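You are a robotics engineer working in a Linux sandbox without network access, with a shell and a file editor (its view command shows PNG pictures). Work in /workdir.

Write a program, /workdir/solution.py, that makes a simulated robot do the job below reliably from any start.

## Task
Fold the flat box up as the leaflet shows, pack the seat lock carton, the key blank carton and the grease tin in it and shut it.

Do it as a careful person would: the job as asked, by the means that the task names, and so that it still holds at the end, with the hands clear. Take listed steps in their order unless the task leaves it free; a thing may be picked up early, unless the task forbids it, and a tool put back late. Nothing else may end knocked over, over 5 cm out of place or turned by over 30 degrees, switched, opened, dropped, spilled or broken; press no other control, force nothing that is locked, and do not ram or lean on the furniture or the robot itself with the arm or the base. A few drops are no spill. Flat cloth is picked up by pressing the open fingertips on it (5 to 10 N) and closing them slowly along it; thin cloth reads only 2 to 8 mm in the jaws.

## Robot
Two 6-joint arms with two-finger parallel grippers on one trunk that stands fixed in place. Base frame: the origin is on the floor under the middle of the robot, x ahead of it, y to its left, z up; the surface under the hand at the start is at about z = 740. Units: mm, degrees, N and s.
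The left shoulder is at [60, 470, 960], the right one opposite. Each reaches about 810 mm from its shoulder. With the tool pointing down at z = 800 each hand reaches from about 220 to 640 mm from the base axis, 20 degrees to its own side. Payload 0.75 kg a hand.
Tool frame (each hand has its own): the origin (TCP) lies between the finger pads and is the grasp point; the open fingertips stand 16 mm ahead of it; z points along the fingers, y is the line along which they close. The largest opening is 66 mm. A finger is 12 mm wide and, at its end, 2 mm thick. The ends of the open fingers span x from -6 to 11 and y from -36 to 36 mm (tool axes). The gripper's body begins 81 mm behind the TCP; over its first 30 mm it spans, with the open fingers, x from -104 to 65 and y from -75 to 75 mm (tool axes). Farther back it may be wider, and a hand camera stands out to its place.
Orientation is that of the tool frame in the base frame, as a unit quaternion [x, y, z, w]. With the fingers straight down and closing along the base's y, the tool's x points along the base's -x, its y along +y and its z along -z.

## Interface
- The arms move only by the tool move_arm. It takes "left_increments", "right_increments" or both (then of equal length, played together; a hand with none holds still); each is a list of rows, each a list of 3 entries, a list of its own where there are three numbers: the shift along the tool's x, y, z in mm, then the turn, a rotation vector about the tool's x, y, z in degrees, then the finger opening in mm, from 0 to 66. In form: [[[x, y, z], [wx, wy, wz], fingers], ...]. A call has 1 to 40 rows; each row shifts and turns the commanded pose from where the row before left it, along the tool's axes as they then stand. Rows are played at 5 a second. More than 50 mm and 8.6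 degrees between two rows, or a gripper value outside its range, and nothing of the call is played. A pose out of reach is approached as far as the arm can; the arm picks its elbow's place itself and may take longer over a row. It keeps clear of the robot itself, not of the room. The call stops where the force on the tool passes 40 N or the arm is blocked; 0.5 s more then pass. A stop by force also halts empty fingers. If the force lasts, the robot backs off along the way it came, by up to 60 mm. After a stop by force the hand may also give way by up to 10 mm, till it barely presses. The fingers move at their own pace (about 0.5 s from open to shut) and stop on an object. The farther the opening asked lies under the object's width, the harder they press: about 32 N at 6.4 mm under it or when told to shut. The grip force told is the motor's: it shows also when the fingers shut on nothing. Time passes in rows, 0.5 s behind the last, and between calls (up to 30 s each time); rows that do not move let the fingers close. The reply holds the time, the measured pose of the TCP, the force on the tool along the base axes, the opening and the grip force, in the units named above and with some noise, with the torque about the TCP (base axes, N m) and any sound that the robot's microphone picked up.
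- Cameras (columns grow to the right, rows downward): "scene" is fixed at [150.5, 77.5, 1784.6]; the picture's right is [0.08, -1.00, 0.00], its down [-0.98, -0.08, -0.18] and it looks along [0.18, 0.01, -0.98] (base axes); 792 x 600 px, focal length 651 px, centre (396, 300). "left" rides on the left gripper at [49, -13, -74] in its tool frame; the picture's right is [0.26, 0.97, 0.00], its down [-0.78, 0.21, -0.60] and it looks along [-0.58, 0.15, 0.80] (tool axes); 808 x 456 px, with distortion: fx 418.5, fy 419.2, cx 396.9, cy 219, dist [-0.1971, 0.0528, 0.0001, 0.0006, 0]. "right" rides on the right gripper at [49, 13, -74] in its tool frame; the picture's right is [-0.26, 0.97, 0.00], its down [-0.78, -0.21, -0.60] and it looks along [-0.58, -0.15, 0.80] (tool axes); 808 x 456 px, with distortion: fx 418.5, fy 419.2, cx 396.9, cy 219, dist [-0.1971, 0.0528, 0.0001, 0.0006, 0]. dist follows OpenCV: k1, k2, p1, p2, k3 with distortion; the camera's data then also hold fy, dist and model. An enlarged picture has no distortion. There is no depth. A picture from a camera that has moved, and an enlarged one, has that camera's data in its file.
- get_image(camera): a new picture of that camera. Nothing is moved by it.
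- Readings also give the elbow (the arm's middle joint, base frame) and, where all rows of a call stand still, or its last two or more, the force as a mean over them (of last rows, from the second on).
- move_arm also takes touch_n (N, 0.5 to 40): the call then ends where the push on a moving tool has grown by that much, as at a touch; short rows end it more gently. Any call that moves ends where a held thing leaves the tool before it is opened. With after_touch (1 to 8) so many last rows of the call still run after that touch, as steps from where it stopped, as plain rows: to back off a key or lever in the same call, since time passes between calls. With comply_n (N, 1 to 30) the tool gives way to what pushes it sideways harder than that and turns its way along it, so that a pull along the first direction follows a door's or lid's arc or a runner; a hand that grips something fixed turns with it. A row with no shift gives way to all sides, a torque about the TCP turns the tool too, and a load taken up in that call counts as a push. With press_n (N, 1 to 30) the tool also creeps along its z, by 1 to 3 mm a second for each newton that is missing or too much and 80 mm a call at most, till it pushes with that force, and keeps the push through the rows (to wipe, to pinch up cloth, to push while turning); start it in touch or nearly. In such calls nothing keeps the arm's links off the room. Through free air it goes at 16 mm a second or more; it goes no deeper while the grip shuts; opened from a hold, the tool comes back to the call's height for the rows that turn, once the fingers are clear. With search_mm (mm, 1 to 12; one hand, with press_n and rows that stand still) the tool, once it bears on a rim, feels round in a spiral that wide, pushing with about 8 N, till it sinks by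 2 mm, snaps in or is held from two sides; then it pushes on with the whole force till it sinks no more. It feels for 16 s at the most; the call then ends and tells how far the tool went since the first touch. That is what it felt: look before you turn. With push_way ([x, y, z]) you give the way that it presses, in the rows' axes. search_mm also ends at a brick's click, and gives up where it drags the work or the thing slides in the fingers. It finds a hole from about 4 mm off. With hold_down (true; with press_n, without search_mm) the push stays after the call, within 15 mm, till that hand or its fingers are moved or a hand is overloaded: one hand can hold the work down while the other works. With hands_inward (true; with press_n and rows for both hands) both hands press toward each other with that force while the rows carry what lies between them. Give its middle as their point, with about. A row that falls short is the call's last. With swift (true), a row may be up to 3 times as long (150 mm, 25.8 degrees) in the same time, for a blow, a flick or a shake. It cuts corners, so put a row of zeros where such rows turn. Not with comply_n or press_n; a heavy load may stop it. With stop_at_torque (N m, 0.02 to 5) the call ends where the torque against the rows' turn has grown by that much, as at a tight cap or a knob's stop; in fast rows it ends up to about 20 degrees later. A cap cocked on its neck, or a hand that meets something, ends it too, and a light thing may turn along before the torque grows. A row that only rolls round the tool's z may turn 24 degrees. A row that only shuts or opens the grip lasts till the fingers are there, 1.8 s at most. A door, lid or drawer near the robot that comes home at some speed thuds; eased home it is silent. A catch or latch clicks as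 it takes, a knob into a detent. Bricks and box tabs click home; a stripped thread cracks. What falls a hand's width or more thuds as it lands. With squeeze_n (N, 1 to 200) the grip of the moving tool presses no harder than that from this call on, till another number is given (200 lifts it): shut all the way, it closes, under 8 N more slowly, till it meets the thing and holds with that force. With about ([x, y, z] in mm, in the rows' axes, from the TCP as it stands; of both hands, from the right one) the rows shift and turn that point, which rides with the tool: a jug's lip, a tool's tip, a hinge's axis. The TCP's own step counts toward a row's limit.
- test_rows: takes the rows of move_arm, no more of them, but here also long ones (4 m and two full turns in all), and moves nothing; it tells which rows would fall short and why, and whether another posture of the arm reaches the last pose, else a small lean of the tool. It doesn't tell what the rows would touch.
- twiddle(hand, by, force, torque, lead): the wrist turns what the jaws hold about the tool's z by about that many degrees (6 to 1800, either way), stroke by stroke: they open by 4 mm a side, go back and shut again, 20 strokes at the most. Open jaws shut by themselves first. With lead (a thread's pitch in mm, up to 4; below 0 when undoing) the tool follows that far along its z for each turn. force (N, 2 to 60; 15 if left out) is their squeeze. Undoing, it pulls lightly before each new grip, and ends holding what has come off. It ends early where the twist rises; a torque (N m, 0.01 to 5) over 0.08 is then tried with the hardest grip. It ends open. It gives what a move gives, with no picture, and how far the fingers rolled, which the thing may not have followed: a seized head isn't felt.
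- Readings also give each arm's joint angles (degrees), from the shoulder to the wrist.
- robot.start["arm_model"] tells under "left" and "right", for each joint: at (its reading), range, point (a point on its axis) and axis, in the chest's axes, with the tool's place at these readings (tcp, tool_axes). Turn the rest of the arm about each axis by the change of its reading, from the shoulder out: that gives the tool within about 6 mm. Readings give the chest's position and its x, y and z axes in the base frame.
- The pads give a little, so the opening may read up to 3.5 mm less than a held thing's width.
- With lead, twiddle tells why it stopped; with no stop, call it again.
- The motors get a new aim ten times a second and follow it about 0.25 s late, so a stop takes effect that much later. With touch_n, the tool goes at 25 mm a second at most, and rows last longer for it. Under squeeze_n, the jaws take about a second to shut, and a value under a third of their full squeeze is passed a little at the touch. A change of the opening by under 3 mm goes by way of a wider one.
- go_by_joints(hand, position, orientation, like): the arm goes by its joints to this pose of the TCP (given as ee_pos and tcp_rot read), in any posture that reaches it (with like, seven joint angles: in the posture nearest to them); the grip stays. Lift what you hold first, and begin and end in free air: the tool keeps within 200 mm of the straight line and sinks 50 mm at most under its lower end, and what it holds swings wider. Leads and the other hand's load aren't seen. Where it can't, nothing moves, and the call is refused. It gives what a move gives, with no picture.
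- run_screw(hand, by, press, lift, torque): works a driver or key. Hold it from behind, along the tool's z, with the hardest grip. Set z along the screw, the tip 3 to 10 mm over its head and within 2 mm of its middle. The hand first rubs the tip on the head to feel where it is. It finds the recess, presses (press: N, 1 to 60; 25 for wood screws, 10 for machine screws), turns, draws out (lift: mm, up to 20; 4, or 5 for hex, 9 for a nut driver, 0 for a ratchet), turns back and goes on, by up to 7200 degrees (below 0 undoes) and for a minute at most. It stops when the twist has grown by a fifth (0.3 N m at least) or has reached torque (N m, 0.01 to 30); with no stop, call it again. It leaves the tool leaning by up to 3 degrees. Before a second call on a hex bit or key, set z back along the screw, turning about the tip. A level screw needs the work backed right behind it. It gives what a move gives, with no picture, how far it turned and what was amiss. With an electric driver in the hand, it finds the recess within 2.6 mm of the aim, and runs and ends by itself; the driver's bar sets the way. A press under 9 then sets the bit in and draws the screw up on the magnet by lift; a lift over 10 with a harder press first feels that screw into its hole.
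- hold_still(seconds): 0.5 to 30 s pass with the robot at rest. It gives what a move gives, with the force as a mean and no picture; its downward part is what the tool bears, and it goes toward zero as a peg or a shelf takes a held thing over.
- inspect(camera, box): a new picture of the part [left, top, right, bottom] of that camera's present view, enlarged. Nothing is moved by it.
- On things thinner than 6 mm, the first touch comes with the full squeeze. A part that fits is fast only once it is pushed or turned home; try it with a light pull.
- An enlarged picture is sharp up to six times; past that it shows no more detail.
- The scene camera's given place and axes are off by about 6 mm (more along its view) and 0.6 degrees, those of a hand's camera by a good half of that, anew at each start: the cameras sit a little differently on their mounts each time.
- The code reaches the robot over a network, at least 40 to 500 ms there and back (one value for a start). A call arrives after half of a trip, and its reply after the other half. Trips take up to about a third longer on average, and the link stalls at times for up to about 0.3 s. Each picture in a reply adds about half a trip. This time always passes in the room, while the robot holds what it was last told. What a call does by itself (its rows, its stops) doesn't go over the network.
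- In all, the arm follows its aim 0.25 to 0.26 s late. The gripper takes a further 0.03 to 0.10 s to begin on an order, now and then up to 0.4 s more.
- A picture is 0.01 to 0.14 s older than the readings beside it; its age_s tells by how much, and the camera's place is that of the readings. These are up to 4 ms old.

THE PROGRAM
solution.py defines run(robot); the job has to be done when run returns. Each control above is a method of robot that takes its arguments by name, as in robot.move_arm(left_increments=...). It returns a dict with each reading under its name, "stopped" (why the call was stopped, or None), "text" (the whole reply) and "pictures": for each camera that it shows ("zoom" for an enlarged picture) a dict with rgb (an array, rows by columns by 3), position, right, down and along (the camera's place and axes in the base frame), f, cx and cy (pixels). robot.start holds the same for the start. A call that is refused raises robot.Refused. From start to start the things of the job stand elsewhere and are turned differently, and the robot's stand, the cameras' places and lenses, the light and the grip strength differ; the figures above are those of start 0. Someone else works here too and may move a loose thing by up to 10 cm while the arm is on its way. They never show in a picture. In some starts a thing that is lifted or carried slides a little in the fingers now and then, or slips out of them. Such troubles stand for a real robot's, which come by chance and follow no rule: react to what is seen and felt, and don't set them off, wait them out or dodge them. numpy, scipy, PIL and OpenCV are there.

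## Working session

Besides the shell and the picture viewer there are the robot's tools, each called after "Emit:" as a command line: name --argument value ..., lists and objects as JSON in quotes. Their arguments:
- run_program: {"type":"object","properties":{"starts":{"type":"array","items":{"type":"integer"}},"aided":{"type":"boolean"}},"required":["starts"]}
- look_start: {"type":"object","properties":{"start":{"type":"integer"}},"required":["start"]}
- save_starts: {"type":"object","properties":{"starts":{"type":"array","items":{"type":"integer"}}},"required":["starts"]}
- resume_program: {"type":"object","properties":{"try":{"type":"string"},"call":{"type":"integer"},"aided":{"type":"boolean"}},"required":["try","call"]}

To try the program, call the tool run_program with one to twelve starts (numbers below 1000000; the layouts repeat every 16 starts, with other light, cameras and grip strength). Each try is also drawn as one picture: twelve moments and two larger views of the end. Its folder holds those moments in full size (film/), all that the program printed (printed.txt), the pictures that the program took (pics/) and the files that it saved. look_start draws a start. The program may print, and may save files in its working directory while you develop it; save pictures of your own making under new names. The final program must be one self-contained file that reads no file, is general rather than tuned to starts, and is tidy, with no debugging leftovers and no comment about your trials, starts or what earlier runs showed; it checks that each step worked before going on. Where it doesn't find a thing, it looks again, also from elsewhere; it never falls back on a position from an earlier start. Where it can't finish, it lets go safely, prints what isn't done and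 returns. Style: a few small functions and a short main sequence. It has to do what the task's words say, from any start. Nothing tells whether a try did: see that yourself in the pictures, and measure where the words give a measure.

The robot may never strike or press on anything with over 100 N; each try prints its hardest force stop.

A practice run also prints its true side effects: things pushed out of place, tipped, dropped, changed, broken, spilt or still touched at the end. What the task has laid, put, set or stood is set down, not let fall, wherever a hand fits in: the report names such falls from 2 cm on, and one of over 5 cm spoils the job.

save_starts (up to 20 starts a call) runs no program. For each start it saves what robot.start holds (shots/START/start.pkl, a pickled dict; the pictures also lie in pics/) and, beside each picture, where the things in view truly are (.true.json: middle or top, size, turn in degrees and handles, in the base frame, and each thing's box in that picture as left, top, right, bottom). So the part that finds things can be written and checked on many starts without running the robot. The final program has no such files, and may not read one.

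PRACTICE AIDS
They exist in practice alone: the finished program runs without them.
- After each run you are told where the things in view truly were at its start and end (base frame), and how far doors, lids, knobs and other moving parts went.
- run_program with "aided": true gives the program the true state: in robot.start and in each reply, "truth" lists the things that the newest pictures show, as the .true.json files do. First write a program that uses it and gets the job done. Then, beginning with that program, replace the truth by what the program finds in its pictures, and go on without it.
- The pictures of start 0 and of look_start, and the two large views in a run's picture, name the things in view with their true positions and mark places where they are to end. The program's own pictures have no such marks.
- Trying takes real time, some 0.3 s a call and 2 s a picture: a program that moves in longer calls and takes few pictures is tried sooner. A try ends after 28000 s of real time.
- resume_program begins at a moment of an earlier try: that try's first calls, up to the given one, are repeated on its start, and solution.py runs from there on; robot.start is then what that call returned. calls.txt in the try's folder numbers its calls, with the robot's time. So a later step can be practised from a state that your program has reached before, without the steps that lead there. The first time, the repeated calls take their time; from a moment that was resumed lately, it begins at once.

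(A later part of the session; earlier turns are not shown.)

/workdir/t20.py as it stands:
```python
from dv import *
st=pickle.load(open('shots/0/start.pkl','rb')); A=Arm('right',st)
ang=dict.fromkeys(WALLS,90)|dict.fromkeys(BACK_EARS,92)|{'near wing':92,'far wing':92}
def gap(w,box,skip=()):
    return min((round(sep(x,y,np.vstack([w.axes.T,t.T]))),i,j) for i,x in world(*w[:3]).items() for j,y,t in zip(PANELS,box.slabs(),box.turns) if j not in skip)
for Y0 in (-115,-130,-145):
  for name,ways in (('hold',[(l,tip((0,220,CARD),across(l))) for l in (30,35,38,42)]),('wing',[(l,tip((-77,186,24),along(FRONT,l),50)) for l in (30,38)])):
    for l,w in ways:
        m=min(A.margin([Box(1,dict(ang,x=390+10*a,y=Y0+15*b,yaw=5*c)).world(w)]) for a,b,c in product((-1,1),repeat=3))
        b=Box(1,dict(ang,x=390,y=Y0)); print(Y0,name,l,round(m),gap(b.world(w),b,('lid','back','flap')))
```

```bash
cd /workdir && cat src/b_vision.py
```

```text
# ------------------------------------------------------------------------------------------------- the box
# Box axes: the origin is on the table under the middle of the base, x points away from the robot and y
# toward the lid. With the lid on the robot's right they are a mirror image, and the arms swap roles.

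CARD = 2.8
SIDES = {"far": 1, "near": -1}


class Panel(NamedTuple):
    parent: str
    pivot: tuple
    axis: np.ndarray
    outline: list


def both_halves(half):
    return half + [(-x, y) for x, y in reversed(half)]


def one_half(points, sign):
    return [(sign * x, y) for x, y in points][::sign]


PANELS = {
    "base": Panel(None, (0, 0), X, both_halves([(81.5, -69.1), (81.5, 69.2)])),
    "front": Panel("base", (0, -69.1), -X, both_halves([(83.2, -116), (83.2, -69.1)])),
    "top": Panel("front", (0, -116), -X, both_halves([(79, -122.9), (79, -116)])),
    "inner": Panel("top", (0, -122.9), -X,
                   both_halves([(26, -167), (28, -170.3), (60, -170.3), (62, -167), (76, -167), (79, -122.9)])),
    "back": Panel("base", (0, 69.2), X, both_halves([(81.5, 69.2), (81.5, 116.2)])),
    "lid": Panel("back", (0, 116.2), X, both_halves([(77.8, 116.2), (77.8, 244)])),
    "flap": Panel("lid", (0, 244), X, both_halves([(72, 244), (60.6, 282.6)])),
}
for _name, _sign in SIDES.items():
    PANELS[_name + " side"] = Panel("base", (81.5 * _sign, 0), -_sign * Y, one_half(
        [(81.5, -66.3), (128.5, -66.3), (128.5, 66.3), (81.5, 66.3)], _sign))
    PANELS[_name + " front ear"] = Panel(_name + " side", (0, -65.7), -X, one_half(
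        [(84.6, -125), (117, -125), (126.8, -105.5), (126.8, -65.7), (84.6, -65.7)], _sign))
    PANELS[_name + " back ear"] = Panel(_name + " side", (0, 65.7), X, one_half(
        [(84.6, 65.7), (126.8, 65.7), (126.8, 100.6), (117, 120.2), (84.6, 120.2)], _sign))
    PANELS[_name + " wing"] = Panel("lid", (76.9 * _sign, 0), -_sign * Y, one_half(
        [(76.9, 122.8), (84, 123.7), (92.4, 128.8), (101, 137.6), (108.5, 149.5), (116, 165), (116, 222.3),
         (76.9, 237)], _sign))


def rim_samples():
    """Points along all panels' rims: their panel, place, outward normal and whether the card is cut there."""
    samples = []
    for index, (name, panel) in enumerate(PANELS.items()):
        hinged = [other for other in PANELS.values() if other.parent and (other is panel or other.parent == name)]
        corners = np.c_[panel.outline, np.zeros(len(panel.outline))]
        for start, end in zip(corners, np.roll(corners, -1, 0)):
            length, along = np.linalg.norm(end - start), unit(end - start)
            for distance in np.linspace(2, length - 2, int(length / 5) + 1) if length > 5 else ():
                point = start + distance * along
                cut = all(np.linalg.norm(np.cross(point - (*other.pivot, 0), other.axis)) > 1.5 for other in hinged)
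                samples.append((index, point, np.cross(along, Z), cut))
    return [np.array(column) for column in zip(*samples)]


RIM_PANEL, RIM_POINT, RIM_NORMAL, RIM_CUT = rim_samples()


class Box:
    """Where the box lies (x, y, yaw), on which side its lid is, and how far each panel is folded."""

    def __init__(self, lid, state):
        self.lid, self.state = lid, state
        self.origin = np.array([self["x"], self["y"], TABLE])
        self.axes = turn(self["yaw"] * Z) @ np.diag([1.0, lid, 1.0])
        frames = {None: (self.axes, self.origin)}
        for name, panel in PANELS.items():
            axes, shift = frames[panel.parent]
            fold, pivot = turn(self[name] * panel.axis), np.array([*panel.pivot, CARD / 2])
            frames[name] = axes @ fold, shift + axes @ (pivot - fold @ pivot)
        self.turns, self.shifts = (np.array(column) for column in zip(*list(frames.values())[1:]))

    def __getitem__(self, name):
        return self.state.get(name, 0.0)

    def changed(self, changes):
        return Box(self.lid, {**self.state, **changes})

    def world(self, way):
        """A way given in box axes, in the base frame."""
        return Way(self.origin + self.axes @ way.place, self.axes @ way.axes @ np.diag([1, self.lid, 1]),
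                   way.width, self.axes @ way.force, self.origin + self.axes @ way.point)

    def rim(self, level=CARD / 2, chosen=slice(None)):
        """The rim samples at a level within the card: places, outward normals and their panels' normals."""
        turns = self.turns[RIM_PANEL[chosen]]
        faces = turns[:, :, 2]
        places = np.einsum("nij,nj->ni", turns, RIM_POINT[chosen]) + self.shifts[RIM_PANEL[chosen]]
        return places + np.reshape(level, (-1, 1)) * faces, np.einsum("nij,nj->ni", turns, RIM_NORMAL[chosen]), faces

    def slabs(self):
        """The corners of each panel."""
        return [np.array([(*corner, level) for corner in panel.outline for level in (0, CARD)]) @ axes.T + shift
                for panel, axes, shift in zip(PANELS.values(), self.turns, self.shifts)]


# ------------------------------------------------------------------------------------------------ pictures

class Camera(NamedTuple):
    """A pinhole camera; its axes are right, down and along."""
    place: np.ndarray
    axes: np.ndarray
    focal: float
    centre: np.ndarray

    def project(self, points):
        local = (points - self.place) @ self.axes
        return self.centre + self.focal * local[..., :2] / np.maximum(local[..., 2:], 10)

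    def on_plane(self, pixels, height):
        """Where the rays through these pixels meet a level plane."""
        rays = np.concatenate([pixels - self.centre, np.full((*pixels.shape[:-1], 1), self.focal)], -1) @ self.axes.T
        return self.place + rays * (height - self.place[2]) / rays[..., 2:]


def sample(image, pixels):
    pixels = pixels.astype(np.float32)
    return cv2.remap(image, pixels[..., 0], pixels[..., 1], cv2.INTER_LINEAR)


def disc(radius):
    return cv2.getStructuringElement(cv2.MORPH_ELLIPSE, (2 * int(radius) + 1,) * 2)


def grown(mask, radius):
    return ndimage.distance_transform_edt(~mask) <= radius


def pinhole(picture):
    """A picture of the robot as colours and a camera without distortion."""
    axes = Rotation.from_matrix(np.stack([picture[name] for name in ("right", "down", "along")], 1)).as_matrix()
    rgb, focal, centre = picture["rgb"], picture["f"], np.array([picture["cx"], picture["cy"]]) - 0.5
    if "dist" in picture:
        lens = np.array([[focal, 0, centre[0]], [0, picture["fy"], centre[1]], [0, 0, 1]])
        focal = 0.9 * focal
        ideal = np.array([[focal, 0, centre[0]], [0, focal, centre[1]], [0, 0, 1]])
        rgb = cv2.undistort(rgb, lens, np.array(picture["dist"], float), None, ideal)
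    return rgb, Camera(np.array(picture["position"], float), axes, focal, centre)


class View:
    """A picture, with the colour measures that tell card, table, goods and robot apart."""

    def __init__(self, rgb, camera):
        self.rgb, self.camera = rgb, camera
        self.pixel = (camera.place[2] - TABLE) / camera.focal / max(0.5, -camera.axes[2, 2])  # mm on the table
        self.red, self.green, self.blue = cv2.split(np.log(cv2.GaussianBlur(np.float32(rgb), (0, 0), 0.8) + 4))
        self.tan = self.red - self.blue
        shade = np.percentile(self.red, 85) - self.red
        pink = self.red - 2 * self.green + self.blue  # alike for card and table
        self.goods = {"red": (pink - np.median(pink[shade < 0.65]) > 0.2) & (self.red - self.green > 0.2),
                      "blue": self.tan < -0.5,
                      "yellow": (self.green - self.blue > 0.62) & (self.red - self.green < 0.4)}
        goods = cv2.morphologyEx(np.any(list(self.goods.values()), 0).astype(np.uint8), cv2.MORPH_OPEN, disc(1))
        grey = self.tan < np.percentile(self.tan[shade < 0.65], 30) + 0.05
        robot = (shade > np.where(grey, 0.65, 1.2)) & (goods == 0)
        self.robot = cv2.dilate(cv2.morphologyEx(robot.astype(np.uint8), cv2.MORPH_OPEN, disc(3)), disc(3)) > 0
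        self.clear = ~self.robot & (cv2.dilate(goods, disc(3)) == 0)

    def from_above(self):
        """The table as this camera would show it if it looked straight down, at 4 mm a pixel."""
        place = self.camera.place
        camera = Camera(place, np.stack([-Y, -X, -Z], 1), (place[2] - TABLE) / 4, (np.array([640, 760]) - place[1::-1]) / 4)
        pixels = np.moveaxis(np.mgrid[:170, :320][::-1], 0, -1)
        smooth = cv2.GaussianBlur(self.rgb, (0, 0), max(0.3, 1.2 / self.pixel))
        return View(sample(smooth, self.camera.project(camera.on_plane(pixels, TABLE))), camera)

    def covered(self, solids):
        """The pixels that some convex solids cover."""
        mask = np.zeros(self.tan.shape, np.uint8)
        for corners in solids:
            cv2.fillConvexPoly(mask, cv2.convexHull(np.int32(16 * self.camera.project(corners))), 1, shift=4)
        return mask > 0

    def cardness(self, box):
        """From 1 on card to -1 on the table, whose colour is taken from round the box; 0 where it is hidden."""
        inside = self.covered(box.slabs())
        ring = grown(inside, 50 / self.pixel) & ~inside & self.clear
        level = np.percentile(self.tan[ring if ring.any() else self.clear], 40)
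        return np.float32(np.clip((self.tan - level - 0.11) / 0.06, -1, 1) * self.clear)

    def flutes(self):
        """High along the dark cut edges of raised card."""
        lines = cv2.morphologyEx(self.red, cv2.MORPH_BLACKHAT, disc(max(2, 3 / self.pixel)))
        lines = cv2.GaussianBlur(lines, (0, 0), 1.2 / self.pixel)
        return np.float32((np.clip(lines / 0.2, 0, 1) - 0.25) * self.clear)


def locate(views, box, swing):
    """Searches the table for the box's outline, turned by up to `swing`. Gives the best match and its share."""
    tops = [view.from_above() for view in views]
    maps = [cv2.copyMakeBorder(top.cardness(box), *[80] * 4, cv2.BORDER_CONSTANT) for top in tops]
    shifts = 4.0 * np.stack([np.mgrid[80:-81:-1, 80:-81:-1][axis] for axis in (0, 1)], -1)
    best = -np.inf, box
    for spin in np.arange(-swing, swing + 1, 3):
        guess = box.changed({"yaw": box["yaw"] + spin})
        score = area = 0
        for top, cardness in zip(tops, maps):
            inside = top.covered(guess.slabs())
            score = score + cv2.matchTemplate(cardness, np.float32(2.0 * inside - grown(inside, 6)), cv2.TM_CCORR)
            area += grown(inside, 6).sum()
        score = score / area - 2e-4 * (np.linalg.norm(shifts, axis=-1) + 2 * abs(spin)) * (swing < 90)
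        if score.max() > best[0]:
            x, y = guess.origin[:2] + shifts.reshape(-1, 2)[score.argmax()]
            best = score.max(), guess.changed({"x": x, "y": y})
    return best[1], best[0]


def find_folds(views, box, expected):
    """Searches the angles of some panels: first on the way to those expected, then each by itself."""
    maps = [(view, view.cardness(box), view.flutes()) for view in views]

    def match(guess, names):
        cut = RIM_CUT & np.isin(RIM_PANEL, [i for i, (name, panel) in enumerate(PANELS.items())
                                            if name in names or panel.parent in names])
        (places, normals, _), slabs = guess.rim(chosen=cut), guess.slabs()
        total = 0
        for view, cardness, flutes in maps:
            facing = np.clip((unit(view.camera.place - places) * normals).sum(1), 0, 1)
            total += cardness[view.covered(slabs)].sum() * view.pixel ** 2
            total += 30 * facing @ sample(flutes, view.camera.project(places)[None])[0]
        return total

    found = max((box.changed({name: box[name] + share * (angle - box[name]) for name, angle in expected.items()})
                 for share in np.arange(0, 1.4, 0.05)), key=lambda guess: match(guess, expected))
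    for name in expected:
        found = max((found.changed({name: max(0.0, found[name] + change)}) for change in range(-24, 25, 3)),
                    key=lambda guess: match(guess, [name]) - 3 * abs(guess[name] - found[name]))
    return found


class Edges(NamedTuple):
    """Where a picture shows some of the box's rim samples, measured across the rim."""
    chosen: np.ndarray
    levels: np.ndarray
    pixels: np.ndarray
    normals: np.ndarray

    def misses(self, camera, box):
        return ((camera.project(box.rim(self.levels, self.chosen)[0]) - self.pixels) * self.normals).sum(1)


def find_edges(view, box, reach):
    """Looks up to `reach` pixels to either side of the box's outline for the step from card to table."""
    places, normals, faces = box.rim()
    sight = view.camera.place - places
    levels = CARD * (((sight * faces).sum(1) > 0) != ((sight * normals).sum(1) > 0))
    places = box.rim(levels)[0]
    pixels = view.camera.project(places)
    across = unit(view.camera.project(places + np.cross(faces, normals)) - pixels)[:, ::-1] * [1, -1]
    inside = np.float32(view.covered(box.slabs()))
    before, behind = sample(inside, pixels + np.array([-2, 2])[:, None, None] * across)
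    across *= np.sign(before - behind)[:, None]
    outer = (abs(before - behind) > 0.5) & (sample(inside, (pixels + 7 * across)[None])[0] == 0)

    offsets = np.arange(-reach - 5, reach + 6)
    probes = pixels[:, None] + offsets[:, None] * across[:, None]
    steps = ndimage.correlate1d(sample(view.tan, probes), np.array([1, 1, 1, 1, 0, -1, -1, -1, -1]) / 4)[:, 4:-4]
    clear = ndimage.minimum_filter1d(sample(np.float32(view.clear), probes), 9)[:, 5:-5] > 0.9
    left, middle, right = steps[:, :-2], steps[:, 1:-1], steps[:, 2:]
    peaks = (middle >= left) & (middle > right) & (middle > 0.08) & clear
    best = np.arange(len(pixels)), (peaks * np.minimum(middle, 0.3) * (1 - 0.4 * abs(offsets[5:-5]) / reach)).argmax(1)
    found = offsets[5:-5][best[1]] + 0.5 * ((left - right) / (left - 2 * middle + right - 1e-9))[best]
    chosen = np.flatnonzero(outer & peaks.any(1))
    return Edges(chosen, levels[chosen], (pixels + found[:, None] * across)[chosen], across[chosen])


def fit_box(views, box, loose):
    """Fits the box's place and its loose panels to its outline. Also gives how many rim samples agree."""
    names = ["x", "y", "yaw", *loose]
    start = np.array([box[name] for name in names])
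    doubt = np.array([8, 8, 3] + [3] * len(loose))
    for reach in (10, 5, 2.5):
        found = [(view, find_edges(view, box, int(reach / view.pixel) + 1)) for view in views]

        def misses(values):
            guess = box.changed(dict(zip(names, values)))
            return np.concatenate([edges.misses(view.camera, guess) * view.pixel * weight
                                   for (view, edges), weight in zip(found, (1, 0.4, 0.4))] + [(values - start) / doubt])

        fit = least_squares(misses, [box[name] for name in names], loss="cauchy", f_scale=reach / 4, xtol=1e-4)
        box = box.changed(dict(zip(names, fit.x)))
    return box, (abs(fit.fun[:-len(names)]) < 1).sum()


# --------------------------------------------------------------------------------------------- calibration

class Stand:
    """The mount of the scene camera."""
    name = "scene"
    DOUBT = np.array([4, 4, 8, .5, .5, .5])

    def __init__(self):
        self.error = np.zeros(6)

    def true_camera(self, told, reading, error):
        return told._replace(place=told.place + error[:3], axes=turn(error[3:]) @ told.axes)


class Shot(View):
    """A view from a camera on the stand or on an arm, placed by what is known of that mount's errors."""

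    def __init__(self, mount, picture, reading):
        rgb, self.told = pinhole(picture)
        self.mount, self.reading = mount, reading
        super().__init__(rgb, self.camera_for(mount.error))

    def camera_for(self, error):
        return self.mount.true_camera(self.told, self.reading, error)


def adjust(sightings, box, scale):
    """Fits the mounts' errors and the blank's place to the edges seen in some shots."""
    mounts = list(dict.fromkeys(shot.mount for shot in sightings))
    splits = np.cumsum([len(mount.error) for mount in mounts])

    def unpack(values):
        *errors, place = np.split(values, splits)
        return dict(zip(mounts, errors)), box.changed(dict(zip(("x", "y", "yaw"), place)))

    def misses(values):
        errors, guess = unpack(values)
        seen = np.concatenate([edges.misses(shot.camera_for(errors[shot.mount]), guess)
                               for shot, edges in sightings.items()])
        return np.concatenate([np.arctan(seen / scale) * scale] + [3 * errors[m] / m.DOUBT for m in mounts])

    start = np.concatenate([mount.error for mount in mounts] + [[box["x"], box["y"], box["yaw"]]])
    errors, box = unpack(least_squares(misses, start, max_nfev=8, x_scale="jac").x)
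    for shot in sightings:
        shot.mount.error = errors[shot.mount]
        shot.camera = shot.camera_for(shot.mount.error)
    return box


# --------------------------------------------------------------------------------------------------- goods

class Item(NamedTuple):
    """One of the things to pack; where it is, its place is the middle of its underside."""
    name: str
    colour: str
    size: tuple
    place: np.ndarray = None
    yaw: float = 0.0

    @property
    def round(self):
        return self.size[0] == self.size[1]

    def corners(self):
        ring = np.transpose(cos_sin(np.arange(0, 360, 15))) if self.round else product((-1, 1), repeat=2)
        corners = np.array([(x / 2, y / 2, z) for x, y in ring for z in (0, 1)]) * self.size
        return corners @ turn(self.yaw * Z).T + self.place


ITEMS = (Item("seat lock carton", "blue", (85, 42, 22)), Item("key blank carton", "yellow", (62, 34, 18)),
         Item("grease tin", "red", (44, 44, 20)))


def find_item(view, item):
    """The item as it best fits the largest patch of its colour within reach, or None."""
    mask = cv2.morphologyEx(np.uint8(view.goods[item.colour]), cv2.MORPH_OPEN, disc(0.7 / view.pixel))
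    mask = cv2.morphologyEx(mask, cv2.MORPH_CLOSE, disc(max(1, 7 / view.pixel)))
    patches = [hull[:, 0] for hull in map(cv2.convexHull, cv2.findContours(mask, cv2.RETR_EXTERNAL, 1)[0])]
    grounds = [np.float32(view.camera.on_plane(patch, TABLE + item.size[2] / 2)[:, :2]) for patch in patches]
    areas = [cv2.contourArea(ground) * (abs(ground.mean(0) - (450, 0)) < (330, 640)).all() for ground in grounds]
    if max(areas, default=0) < 0.3 * item.size[0] * item.size[1]:
        return None
    patch, (middle, _, slant) = patches[np.argmax(areas)], cv2.minAreaRect(grounds[np.argmax(areas)])
    ways = np.transpose(cos_sin(np.arange(0, 360, 10)))
    hidden = sample(np.float32(view.robot), (patch[(patch @ ways.T).argmax(0)] + 3 * ways)[None])[0]

    def beyond(values):
        outline = view.camera.project(item._replace(place=values[:3], yaw=values[3]).corners())
        return ((outline @ ways.T).max(0) - (patch @ ways.T).max(0) - values[4]) * view.pixel

    def misses(values):
        """Glare and whatever lies in front take away from the patch, so it may fall short of the outline."""
        gaps = beyond(values)
        gaps = np.where(gaps > 0, np.arctan(gaps) * (1 - 0.6 * hidden), gaps)
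        return np.r_[gaps, (values[2] - TABLE) / 3, values[4] - 0.7]

    fit = min((least_squares(misses, [*middle, TABLE, yaw, 0], loss="soft_l1") for yaw in (slant, slant + 90)),
              key=lambda fit: fit.cost)
    agrees = np.mean(abs(beyond(fit.x)) < 1 + view.pixel) > 0.55 and beyond(fit.x).min() > -5
    return item._replace(place=fit.x[:3], yaw=fit.x[3]) if agrees else None
```

```bash
cd /workdir && cat src/a_arms.py; cat t9.py t10.py t12.py t16.py | head -120
```

```text
"""Folds the flat box, packs the two cartons and the tin in it and shuts it.

Both arms are first calibrated on the flat blank with their hand cameras. From then on a hinged model of the
box is fitted to the pictures before and after every step, and a step is repeated until they show it done.
Card springs back, so every crease is bent well past the angle that it is to keep.
Units are mm, degrees and N.
"""
import re
from itertools import product
from typing import NamedTuple

import cv2
import numpy as np
from scipy import ndimage
from scipy.optimize import least_squares
from scipy.spatial.transform import Rotation

X, Y, Z = np.eye(3)
ZERO = np.zeros(3)
TABLE = 740.0
DOWN = np.diag([-1.0, 1.0, -1.0])  # tool axes with the fingers down, closing along y
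TIP = np.array([3.0, 0.0, 16.0])  # middle between the fingertips, in tool axes


class Setback(Exception):
    """A step went wrong and may be tried again."""


class Unfinished(Exception):
    """The job cannot be finished."""


def turn(vector):
    """Rotation matrix of a rotation vector."""
    return cv2.Rodrigues(np.radians(vector))[0]


def turn_vector(matrix):
    return Rotation.from_matrix(matrix).as_rotvec(degrees=True)


def cos_sin(angle):
    return np.cos(np.radians(angle)), np.sin(np.radians(angle))


def raised(direction, angle):
    """A level direction, swung upward by an angle."""
    cos, sin = cos_sin(angle)
    return cos * direction + sin * Z


def unit(vector):
    return vector / (np.linalg.norm(vector, axis=-1, keepdims=True) + 1e-9)


# ---------------------------------------------------------------------------------------------------- arms

class Way(NamedTuple):
    """A pose of a hand, its opening, and the force that it is to exert at a point."""
    place: np.ndarray
    axes: np.ndarray
    width: float
    force: np.ndarray = ZERO
    point: np.ndarray = ZERO

    def moved(self, shift):
        return Way(self.place + shift, self.axes, self.width)

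    def at_least(self, height):
        return self.moved(max(0.0, TABLE + height - self.place[2]) * Z)


def line(start, end, step=22, swing=5):
    """Evenly spaced ways that lead from one pose to another."""
    shift, spin = end.place - start.place, turn_vector(start.axes.T @ end.axes)
    count = int(np.ceil(max(1, np.linalg.norm(shift) / step, np.linalg.norm(spin) / swing)))
    return [Way(start.place + k * shift, start.axes @ turn(k * spin), end.width)
            for k in np.arange(1, count + 1) / count]


def route(start, end, height):
    """Up to a height over the table and across, till over the end pose."""
    up = start.at_least(height)
    return line(start, up) + line(up, end.at_least(height), 30, 6)


class Arm:
    """Kinematics of one arm, and the commands that make its soft joints go where they should."""
    HINGES = (Z, Y, Y, X, Y, X)
    LINKS = np.array([(0, 0, 0), (60, 0, 300), (300, 0, 0), (0, 0, 0), (0, 0, 0), (200, 0, 0)], float)
    FLANGE = np.array([[0, 0, 1.0], [0, 1, 0], [-1, 0, 0]])
    LOW = np.array([-175, -104, 32, -175, 6, -175])
    HIGH = np.array([175, 70, 178, 175, 126, 175])
    STIFFNESS = np.radians([80, 250, 200, 50, 100, 12])  # N m per degree
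    FRICTION = np.array([[.15, .82, .47, .21, .24, .2], [0, .17, .04, 0, 0, 0]])  # degrees, and per 100 mm of reach
    SAG = np.array([[0, 1.04, .46, 0, 0, 0], [0, .18, .15, 0, 0, 0]])
    DOUBT = np.repeat([2, 2, 5, .5, 3.3, .35], 3)  # of the joints' zeros, the base's pose and the camera's pose

    def __init__(self, name, reading):
        self.name = name
        self.side = 1 if name == "left" else -1
        self.shoulder = np.array([60.0, 470.0 * self.side, 960.0])
        self.error = np.zeros(18)
        self.bias, self.samples = np.zeros((2, 6))
        self.adopt(reading)

    def chain(self, joints):
        """Place and axes of the TCP, and the origin and axis of every joint."""
        place, axes, origins, hinges = self.shoulder, np.eye(3), [], []
        for angle, hinge, link in zip(joints - [0, 0, 90, 0, 0, 0], self.HINGES, self.LINKS):
            origins.append(place)
            hinges.append(axes @ hinge)
            axes = axes @ turn(angle * hinge)
            place = place + axes @ link
        return place, axes @ self.FLANGE, np.array(origins), np.array(hinges)

    def inverse(self, place, axes):
        wrist = place - 200 * axes[:, 2] - self.shoulder
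        span, upper = np.linalg.norm(wrist), np.hypot(60, 300)
        heading, rise = np.degrees([np.arctan2(wrist[1], wrist[0]), np.arcsin(wrist[2] / span)])
        cosines = (span ** 2 + 60 ** 2) / (2 * upper * span), (span ** 2 - 60 ** 2) / (600 * span)
        at_shoulder, at_wrist = np.degrees(np.arccos(np.clip(cosines, -1, 1)))
        lean, pitch = np.degrees(np.arctan2(300, 60)) - rise - at_shoulder, at_wrist - rise
        rest = (turn(heading * Z) @ turn(pitch * Y)).T @ axes @ self.FLANGE.T
        bend = np.arccos(np.clip(rest[0, 0], -1, 1))
        return np.r_[heading, lean, pitch + 90 - lean,
                     np.degrees([np.arctan2(rest[1, 0], -rest[2, 0]), bend, np.arctan2(rest[0, 1], rest[0, 2])])]

    def read(self, reading):
        """The pose as the motors tell it."""
        return (np.array(reading[self.name + "_ee_pos"], float),
                Rotation.from_quat(reading[self.name + "_tcp_rot"]).as_matrix())

    def true_pose(self, joints, error):
        place, axes = self.chain(joints + error[:6])[:2]
        tilt = turn(error[9:12])
        return self.shoulder + error[6:9] + tilt @ (place - self.shoulder), tilt @ axes

    def measured(self, reading):
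        """Where the TCP truly is."""
        return self.true_pose(self.inverse(*self.read(reading)), self.error)[0]

    def true_camera(self, told, reading, error):
        place, axes = self.read(reading)
        true_place, true_axes = self.true_pose(self.inverse(place, axes), error)
        return told._replace(place=true_place + true_axes @ (axes.T @ (told.place - place) + error[12:15]),
                             axes=true_axes @ turn(error[15:]) @ axes.T @ told.axes)

    def solve(self, way):
        """The joint readings at which the hand truly has this pose."""
        back = turn(self.error[9:12]).T
        place = self.shoulder + back @ (way.place - self.shoulder - self.error[6:9])
        return self.inverse(place, back @ way.axes) - self.error[:6]

    def margin(self, ways):
        """How far a path keeps from the joints' limits; below zero where the arm cannot follow it."""
        joints = np.array([self.solve(way) for way in ways])
        jump = np.abs(np.diff(joints, axis=0)).max(initial=0)
        return min((joints - self.LOW).min() - 1.5, (self.HIGH - joints).min() - 1.5, 60 - jump)

    def adopt(self, reading):
        """Takes the arm to be commanded to where it is, as it is at the start and after a stop."""
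        self.joints, self.heading, self.unsure = self.inverse(*self.read(reading)), np.zeros(6), True
        self.opening = float(np.clip(reading[self.name + "_width"], 0, 66))
        self.commanded = self.command(Way(*self.true_pose(self.joints, self.error), self.opening))

    def command(self, way):
        """The pose to ask for: beyond the way by the joints' friction and by what they give under the force."""
        joints = self.solve(way)
        self.heading = np.clip(self.heading + (joints - self.joints) / 0.12, -1, 1)
        self.joints, self.way = joints, way
        change = way.width - self.opening
        if abs(change) > 1.8:  # a step of under 3 mm would go by way of a wider opening
            self.opening = float(np.clip(self.opening + np.sign(change) * max(3.1, abs(change)), 0, 66))
        place, _, origins, hinges = self.chain(joints)
        reach = np.array([1, (np.linalg.norm((origins[3] - origins[0])[:2]) - 450) / 100])
        levers = (place - origins + way.point - way.place) / 1000
        give = (np.cross(levers, way.force) * hinges).sum(1) / self.STIFFNESS
        return self.chain(joints + give + reach @ self.FRICTION * self.heading - reach @ self.SAG - self.bias)[:2]

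    def learn(self, reading):
        """After a free move, takes up what the joints have missed their aim by."""
        miss = self.inverse(*self.read(reading)) - self.joints
        self.unsure |= np.abs(miss).max() > 2
        turned = (np.abs(self.heading) > 0.99) & (not self.unsure)
        self.samples = self.samples + turned
        self.bias = self.bias + turned * np.maximum(0.3, 1 / (self.samples + 0.2)) * np.clip(miss, -1, 1)


def rows_for(step):
    """The rows of move_arm that take each arm to its way."""
    moves = {}
    for arm, way in step.items():
        (place, axes), arm.commanded = arm.commanded, arm.command(way)
        moves[arm] = axes.T @ (arm.commanded[0] - place), turn_vector(axes.T @ arm.commanded[1])
    count = 1 + int(max(max(np.linalg.norm(shift) / 48, np.linalg.norm(spin) / 8.3) for shift, spin in moves.values()))
    return [{arm: [(turn(-spin * k / count) @ shift / count).tolist(), (spin / count).tolist(), arm.opening]
             for arm, (shift, spin) in moves.items()} for k in range(count)]


class Rig:
    """The robot's two arms, moved by their true poses in the base frame."""

    def __init__(self, robot):
        self.robot, self.reading = robot, robot.start
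        self.arms = [Arm(name, robot.start) for name in ("left", "right")]
        self.clicks = 0

    def ask(self, control, **arguments):
        """Calls one of the robot's controls, and counts the clicks that were heard."""
        reply = control(**arguments)
        self.clicks += "".join(re.findall("heard: .*", reply["text"])).count("click")
        return reply

    def send_rows(self, rows, **options):
        """Plays rows for some arms. Tells why they were stopped; both arms are then commanded to where they are."""
        increments = {arm.name + "_increments": [row[arm] for row in rows] for arm in rows[0]}
        self.reading = self.ask(self.robot.move_arm, **increments, **options)
        stop = self.reading["stopped"] or ("out of reach" in self.reading["text"] and "out of reach")
        for arm in self.arms if stop else ():
            arm.adopt(self.reading)
        return stop

    def play(self, paths, carrying=False):
        """Moves arms along lists of ways, together. Card that lets go of a finger is no reason to give up."""
        for arm, ways in paths.items():
            if arm.margin(ways) < 0:
                raise Setback(f"out of the {arm.name} arm's reach")
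        length = max(len(ways) for ways in paths.values())
        steps = [{arm: ways[min(i, len(ways) - 1)] for arm, ways in paths.items()} for i in range(length)]
        rows = [(i, row) for i, step in enumerate(steps) for row in rows_for(step)]
        for first in range(0, len(rows), 40):
            ends = {arm: arm.way for arm in self.arms}
            stop = self.send_rows([row for _, row in rows[first:first + 40]])
            if stop and (carrying or "held thing" not in stop):
                raise Setback(stop)
            if stop:
                row = first + int(re.search(r"stopped in row (\d+)", self.reading["text"]).group(1))
                rest = steps[rows[min(row, len(rows) - 1)][0]:]
                return self.play({arm: [step.get(arm, ends[arm]) for step in rest] for arm in self.arms})

    def glide(self, paths, carrying=False):
        """Moves through free air, which also shows how the joints follow."""
        self.play(paths, carrying)
        for arm in paths:
            arm.learn(self.reading)

    def resume(self, arm):
        """Lets the arm go by its joints to its commanded pose, from which its next rows are then counted."""
        place, axes = arm.commanded
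        self.reading = self.ask(self.robot.go_by_joints, hand=arm.name, like=self.reading[arm.name + "_joint angles"],
                                position=place.tolist(), orientation=Rotation.from_matrix(axes).as_quat().tolist())
        arm.heading, arm.unsure = np.zeros(6), False

    def go(self, arm, way, step=22):
        self.glide({arm: line(arm.way, way, step)})

    def travel(self, arm, way, height=130, carrying=False):
        """Up, across and down to a pose, slowly at the end."""
        self.glide({arm: route(arm.way, way, height)}, carrying)
        self.glide({arm: line(arm.way, way.moved(12 * Z), 20) + [way.moved(5 * Z), way]}, carrying)

    def grip(self, arm, width, squeeze=200):
        """Moves only the fingers, and tells the opening that they come to."""
        arm.way, arm.opening = arm.way._replace(width=width), width
        self.send_rows([{arm: [[0, 0, 0], [0, 0, 0], width]}], squeeze_n=squeeze)
        return self.reading[arm.name + "_width"]
exec(open('dv.py').read())
R=Run(sys.argv[1]); ims=[]
for c in map(int,sys.argv[2].split(',')):
    c=min(R.calls,key=lambda x:abs(x-c)); im=cv2.imread(R.file[c]); 
    if len(sys.argv)>5:
        l,t,r,b=map(float,sys.argv[5].split(',')); h,w=im.shape[:2]; im=im[int(t*h):int(b*h),int(l*w):int(r*w)].copy()
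    cv2.putText(im,str(c),(5,25),0,.8,(0,0,255),2); ims.append(im)
print(im.shape); sheet(ims,int(sys.argv[3]),float(sys.argv[4]))
exec(open('dv.py').read())
np.set_printoptions(precision=1,suppress=True,linewidth=250)
def dump(name,a,b):
  R=Run(name); j=R.job_at(a)
  for c,kw,act,arms in R.D['track']:
    if a<=c<=b:
      o=''
      for k in (0,1):
        if ('left','right')[k]+'_increments' in kw:
            jn,h,bias,cmd,meas,f,F,uns=arms[k]; A=j.arms[k]
            p=A.true_pose(jn,A.error)[0]; o+=f" {'lr'[k]} p{np.round(p).astype(int)} e{A.true_pose(meas,A.error)[0]-p} f{np.round(f)} F{np.round(F)}"
      print(c,o)
for s in sys.argv[1:]:
    n,a,b=s.split(':'); dump(n,int(a),int(b)); print()
exec(open('dv.py').read())
for name in sys.argv[1:]:
    R=Run(name); last={}
    for c in R.calls:
        for t in R.log[c].get('truth',[]):
            if t['name'].startswith('flat box '): continue
            p=np.array(t.get('centre') or t.get('top'))
            if t['name'] not in last or np.linalg.norm(p-last[t['name']][0])>(3 if 'box' not in t['name'] else 25): print(name,t['name'],last.get(t['name'],(0,0))[1],c,p,t.get('yaw'))
            last[t['name']]=p,c
exec(open('dv.py').read())
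for name in sys.argv[1:]:
    R=Run(name); print(name)
    for k in sorted(R.snaps):
        s=pickle.loads(R.snaps[k]); b=s['box'][1]
        if b.get('far side',0)>0 and not s['locked']: print(' ',k[0],' '.join(f'{abbr(n)}{b[n]:.0f}' for n in PANELS if b.get(n,0)>0))
```

```bash
cd /workdir && sed -n 1,60p runs/072_start3/log.txt | cut -c1-200; ls runs/072_start3/pics | tr '\n' ' '
```

```text
cal 52 (321,-175,22.4) err(2.4,-3.0,-0.0) 
scene [ 2.3  0.9 -6.7  0.3 -0.8 -0.2]
left [ 0.5  0.6 -0.2 -1.4 -0.9  3.3 -2.  -1.7  1.6 -0.3 -0.2  0.   0.2  2.6  3.2 -0.   0.1  0.1]
right [ 0.8  0.3 -0.6 -3.   0.1 -4.1 -1.6  0.4 -0.6 -0.2 -0.1  0.   1.9 -1.6 -0.3 -0.1  0.3 -0.1]
  room 52
  transfer 54 key blank carton [ 501.4 -309.6  739.3] 171 -> [array([ 484., -364.,  740.]), array([ 456., -376.,  740.]), array([ 476., -376.,  740.]), array([ 496., -372.,  740.])]
  transfer 68 grease tin [382.1 150.9 740. ] 27 -> [array([516., 304., 740.]), array([516., 324., 740.]), array([524., 324., 740.]), array([516., 340., 740.])]
== 82 raise_side far side
  bring 82
  room 82
  look 88  (321,-175,22.2) err(2.1,-3.0,0.1) 
  slide 88 [ 323.3 -177.5] 22
  look 97  (361,-80,12.7) err(2.1,-3.2,0.1) 
  room 97
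  look 104  (361,-80,12.7) err(2.1,-3.1,0.1) 
  slide 104 [363.5 -83.4] 13
  look 113  (390,5,3.9) err(2.0,-2.8,0.1) 
  look 118 hold (390,6,3.9) err(2.1,-3.0,0.1) 
  look 134  (387,6,5.3) err(2.2,-2.9,0.1) 
== 134 raise_side near side
  bring 134
  room 134
  look 141  (387,6,5.3) err(2.2,-2.9,0.1) 
  drag 141 [389.7   3.1] 5 left
  look 151  (392,12,0.0) err(2.1,-2.7,-0.0) 
  look 156 hold (392,12,-0.0) err(2.2,-2.5,0.0) FS70
  look 172  (392,12,-0.2) err(2.3,-2.6,0.1) 
== 172 turn_ear far back ear
  bring 172
  look 177 hold (393,13,-0.2) err(2.3,-3.0,0.2) FS70 NS71
  look 188  (393,13,0.0) err(2.0,-2.8,0.0) FBE87
== 188 turn_ear near back ear
  bring 188
  look 193 hold (393,13,0.0) err(2.3,-2.8,0.0) FS63 FBE87 NS71
  look 204  (393,13,0.0) err(2.2,-2.6,0.0) FBE87 NBE90/86
== 204 turn_ear far front ear
  bring 204
  look 209 hold (394,13,-0.2) err(2.1,-3.2,0.2) FS63 FBE87 NS60/-84 NBE90/86
  look 220  (394,13,-0.3) err(2.0,-3.1,0.3) FBE87 NBE90/86
== 220 turn_ear near front ear
  bring 220
  look 225 hold (394,12,-0.0) err(2.0,-2.5,-0.0) FS65 FFE71 FBE87 NS60/-84 NBE90/86
  look 236  (394,12,0.0) err(1.8,-2.5,0.0) FBE87 NFE74/13 NBE90/86
  bring 236
  look 241 hold (394,12,-0.0) err(2.2,-3.0,0.0) FS65 FFE71 FBE87 NS66/-84 NFE74/13 NBE90/86
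  look 252  (394,12,0.0) err(2.0,-2.8,0.0) FBE87 NFE78/14 NBE90/86
  bring 252
  look 257 hold (394,12,0.0) err(2.0,-3.1,0.0) FS65 FFE71 FBE87 NS66/-84 NFE78/14 NBE90/86
  look 268  (394,12,0.0) err(2.2,-3.0,0.0) FBE87 NFE80/13 NBE90/86
  bring 268
  look 273 hold (394,11,0.0) err(2.4,-2.6,0.0) FS65 FFE71 FBE87 NS66/-84 NFE79/13 NBE90/86
  look 284  (395,11,0.0) err(1.6,-2.5,0.0) FBE87 NFE81/14 NBE90/86
  bring 284
  look 289 hold (395,11,-0.0) err(1.8,-2.6,-0.0) FS65 FFE71 FBE87 NS66/-84 NFE81/14 NBE90/86
  look 300  (394,12,-0.1) err(1.7,-2.5,0.1) FBE87 NFE82/13 NBE90/86
PRINT 300 Not done (the near front ear does not stay folded): the box is not folded, the seat lock carton is not packed, the key blank carton is not packed, the grease tin is not packed, the lid is no
000_left.json 000_left.png 000_right.json 000_right.png 000_scene.json 000_scene.png 005_scene.json 005_scene.png 006_zoom.json 006_zoom.png 009_left.json 009_left.png 011_left.json 011_left.png 014_left.json 014_left.png 016_left.json 016_left.png 019_left.json 019_left.png 021_left.json 021_left.png 024_left.json 024_left.png 026_left.json 026_left.png 029_left.json 029_left.png 031_left.json 031_left.png 034_left.json 034_left.png 038_right.json 038_right.png 041_right.json 041_right.png 043_right.json 043_right.png 046_right.json 046_right.png 048_right.json 048_right.png 051_right.json 051_right.png 053_right.json 053_right.png 056_right.json 056_right.png 058_right.json 058_right.png 061_right.json 061_right.png 063_right.json 063_right.png 066_zoom.json 066_zoom.png 067_scene.json 067_scene.png 068_scene.json 068_scene.png 071_right.json 071_right.png 084_scene.json 084_scene.png 085_scene.json 085_scene.png 088_left.json 088_left.png 101_scene.json 101_scene.png 102_scene.json 102_scene.png 103_scene.json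 103_scene.png 104_scene.json 104_scene.png 106_zoom.json 106_zoom.png 107_left.json 107_left.png 108_right.json 108_right.png 117_zoom.json 117_zoom.png 118_left.json 118_left.png 119_right.json 119_right.png 121_scene.json 121_scene.png 122_scene.json 122_scene.png 124_zoom.json 124_zoom.png 125_left.json 125_left.png 126_right.json 126_right.png 135_zoom.json 135_zoom.png 136_left.json 136_left.png 137_right.json 137_right.png 141_zoom.json 141_zoom.png 142_left.json 142_left.png 159_zoom.json 159_zoom.png 160_left.json 160_left.png 161_right.json 161_right.png 163_scene.json 163_scene.png 164_scene.json 164_scene.png 166_zoom.json 166_zoom.png 167_left.json 167_left.png 168_right.json 168_right.png 177_zoom.json 177_zoom.png 178_left.json 178_left.png 179_right.json 179_right.png 184_zoom.json 184_zoom.png 185_left.json 185_left.png 201_zoom.json 201_zoom.png 202_left.json 202_left.png 203_right.json 203_right.png 207_zoom.json 207_zoom.png 208_left.json 208_left.png 218_zoom.json 218_zoom.png 219_left.json 219_left.png 220_right.json 220_right.png 225_zoom.json 225_zoom.png 226_left.json 226_left.png 236_zoom.json 236_zoom.png 237_left.json 237_left.png 238_right.json 238_right.png 242_zoom.json 242_zoom.png 243_right.json 243_right.png 253_zoom.json 253_zoom.png 254_left.json 254_left.png 255_right.json 255_right.png 259_zoom.json 259_zoom.png 260_right.json 260_right.png 270_zoom.json 270_zoom.png 271_left.json 271_left.png 272_right.json 272_right.png 277_zoom.json 277_zoom.png 278_right.json 278_right.png 288_zoom.json 288_zoom.png 289_left.json 289_left.png 290_right.json 290_right.png 294_zoom.json 294_zoom.png 295_right.json 295_right.png 305_zoom.json 305_zoom.png 306_left.json 306_left.png 307_right.json 307_right.png 311_zoom.json 311_zoom.png 312_right.json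 312_right.png 322_zoom.json 322_zoom.png 323_left.json 323_left.png 324_right.json 324_right.png 328_zoom.json 328_zoom.png 329_right.json 329_right.png 339_zoom.json 339_zoom.png 340_left.json 340_left.png 341_right.json 341_right.png 
```

```bash
cd /workdir && cat dv.py; ls t1*.py t20.py | tr '\n' ' '; grep -l "find_folds" t*.py; python3 t9.py 072_start3 205,206,207 3 0.6
```

```text
# offline helpers: load the program and a run's logged pictures
import glob,pickle,json,os,sys,time
for f in sorted(glob.glob('/workdir/src/[a-y]_*.py')): exec(compile(open(f).read(),f,'exec'))
RESUME=None;OPTIONS={};CHECK=False;OFFLINE=True
exec(open('/workdir/col.py').read().split('def panel_frames')[0])
_s=open('/workdir/src/z_dev.py').read(); exec(_s.split('class Proxy')[0]); exec('def state'+_s.split('def state')[1].split('_init=')[0])
class Run:
    def __init__(s,name):
        s.d=sorted(glob.glob(f'/workdir/runs/{name}*'),key=len)[0]; D=pickle.load(open(s.d+'/dev.pkl','rb')); s.log=D['log']; s.snaps=D['snaps']; s.D=D
        fs=sorted((f for f in glob.glob(s.d+'/pics/*.png') if not os.path.basename(f).startswith('000')),key=lambda f:int(os.path.basename(f).split('_')[0]))
        s.calls=sorted(k for k in s.log if isinstance(k,int)); s.file=dict(zip(s.calls[::-1],fs[::-1])); s.looks=sorted(k[1] for k in s.log if not isinstance(k,int) and k[0]=='look')
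    def job(s,st):
        j=Job.__new__(Job); j.arms=[Arm.__new__(Arm) for _ in 'lr']; j.stand=Stand(); restore(j,st); return j
    def job_at(s,call):
        ks=[k for k in s.snaps if k[0]<=call]; return s.job(pickle.loads(s.snaps[max(ks) if ks else min(s.snaps)]))
    def picture(s,call):
        (cam,p),=s.log[call]['pictures'].items(); assert cam in s.file[call],(cam,s.file[call]); return cam,dict(p,rgb=cv2.imread(s.file[call])[...,::-1].copy())
    def shot(s,call,job):
        cam,p=s.picture(call); return Shot({a.name:a for a in job.arms}.get(cam,job.stand),p,s.log[call]['reading'])
def draw(view,box=None,items=(),color=(0,255,0)):
    im=view.rgb[...,::-1].copy()
    if box is not None:
        for c in box.slabs(): cv2.polylines(im,[np.int32(16*view.camera.project(c[1::2]))],True,color,1,cv2.LINE_AA,4)
    for it in items:
        if it: cv2.polylines(im,[cv2.convexHull(np.int32(16*view.camera.project(it.corners())))],True,(255,0,255),1,cv2.LINE_AA,4)
    return im
def sheet(ims,cols,scale=1,out='/workdir/pics/m.png'):
    ims=[cv2.resize(i,None,fx=scale,fy=scale,interpolation=cv2.INTER_AREA) for i in ims]; h=max(i.shape[0] for i in ims); w=max(i.shape[1] for i in ims)
    S=np.zeros((h*((len(ims)+cols-1)//cols),w*cols,3),np.uint8)
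    for k,i in enumerate(ims): S[k//cols*h:k//cols*h+i.shape[0],k%cols*w:k%cols*w+i.shape[1]]=i if i.ndim==3 else i[...,None]
    cv2.imwrite(out,S)
t1.py t10.py t11.py t12.py t13.py t14.py t15.py t16.py t17.py t18.py t19.py t20.py (600, 792, 3)
```

View /workdir/pics/m.png

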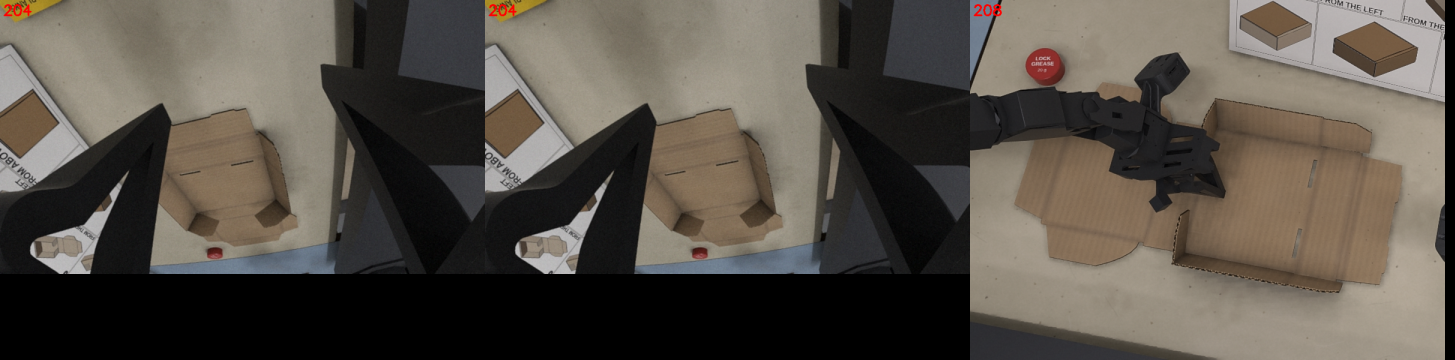

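```bash
cd /workdir && head -30 t13.py t14.py t15.py t17.py t18.py t20.py | cut -c1-260; grep -l "\.looks" *.py
```

```text
==> t13.py <==
exec(open('dv.py').read())
np.set_printoptions(precision=2,suppress=True,linewidth=250)
for name,end in (('058_start0',282),('058_start3',147),('058_start4',279),('058_start5',305)):
  R=Run(name); M=[];B=[]
  for c,kw,act,arms in R.D['track']:
    for k in (0,1):
      if 8<c<end and ('left','right')[k]+'_increments' in kw:
        j,h,bias,cmd,meas,f,F,uns=arms[k]
        if not np.any(f): M.append(meas-j); B.append(bias)
  M=np.array(M); print(name,len(M),'sd',M.std(0),'p99',np.percentile(abs(M),99,axis=0),'max',abs(M).max(0),'bias',np.mean(B,0),np.std(B,0))

==> t14.py <==
exec(open('dv.py').read())
np.set_printoptions(precision=1,suppress=True,linewidth=250)
def check(tag,v,truth,g):
    T={t['name']:t for t in truth}; o=''
    for it in ITEMS:
        f=find_item(v,it); t=T.get(it.name)
        if t and f:
            e=f.place-t['centre']+[0,0,it.size[2]/2]-g; da=0 if it.round else (f.yaw-t['yaw']+90)%180-90
            E.append((tag[1],*e,da)); 
            if np.hypot(*e[:2])>(3.5 if tag[1]!='scene' else 6) or abs(da)>5: o+=f' {it.colour}{e} {da:.0f}'
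        elif t: o+=f' {it.colour}-'; N.append(tag)
        elif f: o+=f' {it.colour} ghost{f.place}'
    return o
for name in sys.argv[1:]:
    R=Run(name); E=[];N=[]; j=R.job_at(60); T=true_box(R.log[max(c for c in R.calls if c<=52 and 'zoom' in R.log[c]['pictures'])]['truth'],1); g=j.box.origin-[T['x'],T['y'],740]
    for c in R.calls:
        cam=list(R.log[c]['pictures'])[0]
        if c<52 or cam=='zoom': continue
        v=R.shot(c,j)
        if cam!='scene' and v.camera.place[2]>985: continue
        o=check((c,cam),v,R.log[c]['truth'],g)
        if o: print(name,c,cam,o)
    print(name,len(E),'missed',len(N),np.std([e[1:] for e in E],0))

==> t15.py <==
exec(open('dv.py').read())
R=Run(sys.argv[1]); j=R.job_at(60); ims=[]
for c in map(int,sys.argv[2].split(',')):
    v=R.shot(c,j); t=[t for t in R.log[c]['truth'] if 'tin' in t['name']][0]; p=v.camera.project(np.array(t['centre'],float)).astype(int)
    s=np.s_[max(0,p[1]-90):p[1]+90,max(0,p[0]-90):p[0]+90]
    im=draw(v,None,[find_item(v,ITEMS[2])]); ims+=[im[s],np.uint8(np.clip((v.red-v.green)*200,0,255))[s],np.uint8(v.goods['red']*255)[s]]
    print(c,np.percentile((v.red-v.green)[s],[10,30,50,70,80,90,95,99]).round(2))
sheet(ims,6,1.6)

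==> t17.py <==
from dv import *
st=pickle.load(open('shots/0/start.pkl','rb')); a=Arm('left',st)
def C(way):
    j=a.solve(way); place,_,o,h=a.chain(j); J=np.cross(h,(way.point-o))  # mm/rad
    return J.T@np.diag(1/np.degrees(a.STIFFNESS)/1000)@J, a.margin([way])
for p in [(368,242),(390,170),(350,160),(390,100),(390,20),(300,-20)]:
    for lean in (-15,0,10,20,35):
        w=tip((*p,TABLE+3),along(1,lean)); c,m=C(w)
        r=unit(np.array([p[0]-60,p[1]-470,0.]))
        # normal force growth per newton of friction, moving radially out / along -y / along +x
        print(p,lean,'margin %.0f'%m,'czz %.2f'%c[2,2],' '.join('%.2f'%((c[2]@d)/c[2,2]) for d in (r,-Y,X)),'lat',np.round([c[0,0],c[1,1]],1))

==> t18.py <==
from dv import *
for name,calls in (('062_start7',(177,194)),):
    R=Run(name)
    for c,kw,act,arms in R.D['track']:
        if c in calls:
            j=R.job_at(c); A=j.arms[0]; jn,h,bias,cmd,meas,f,F,uns=arms[0]
            print(c,'true',A.true_pose(jn,A.error)[0],'cmd',A.chain(cmd)[0],'meas',A.chain(meas)[0],turn_vector(along(1,25).T@A.chain(cmd)[1]),A.error[:6])
for d in sorted(glob.glob('runs/062*')):
    R=Run(d[5:]); best=None
    for c,kw,act,arms in R.D['track']:
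        j=None
        for k in (0,1):
            jn,h,bias,cmd,meas,f,F,uns=arms[k]
            p=Arm.chain(Arm(('left','right')[k],pickle.load(open('shots/0/start.pkl','rb'))),cmd)[0] if act in('turn_ear',) else None
            if p is not None and p[2]<800 and (best is None or p[0]<best[0][0]): best=p,c,k
    print(d,best)

==> t20.py <==
from dv import *
st=pickle.load(open('shots/0/start.pkl','rb')); A=Arm('right',st)
ang=dict.fromkeys(WALLS,90)|dict.fromkeys(BACK_EARS,92)|{'near wing':92,'far wing':92}
def gap(w,box,skip=()):
    return min((round(sep(x,y,np.vstack([w.axes.T,t.T]))),i,j) for i,x in world(*w[:3]).items() for j,y,t in zip(PANELS,box.slabs(),box.turns) if j not in skip)
for Y0 in (-115,-130,-145):
  for name,ways in (('hold',[(l,tip((0,220,CARD),across(l))) for l in (30,35,38,42)]),('wing',[(l,tip((-77,186,24),along(FRONT,l),50)) for l in (30,38)])):
    for l,w in ways:
        m=min(A.margin([Box(1,dict(ang,x=390+10*a,y=Y0+15*b,yaw=5*c)).world(w)]) for a,b,c in product((-1,1),repeat=3))
        b=Box(1,dict(ang,x=390,y=Y0)); print(Y0,name,l,round(m),gap(b.world(w),b,('lid','back','flap')))
dv.py
```

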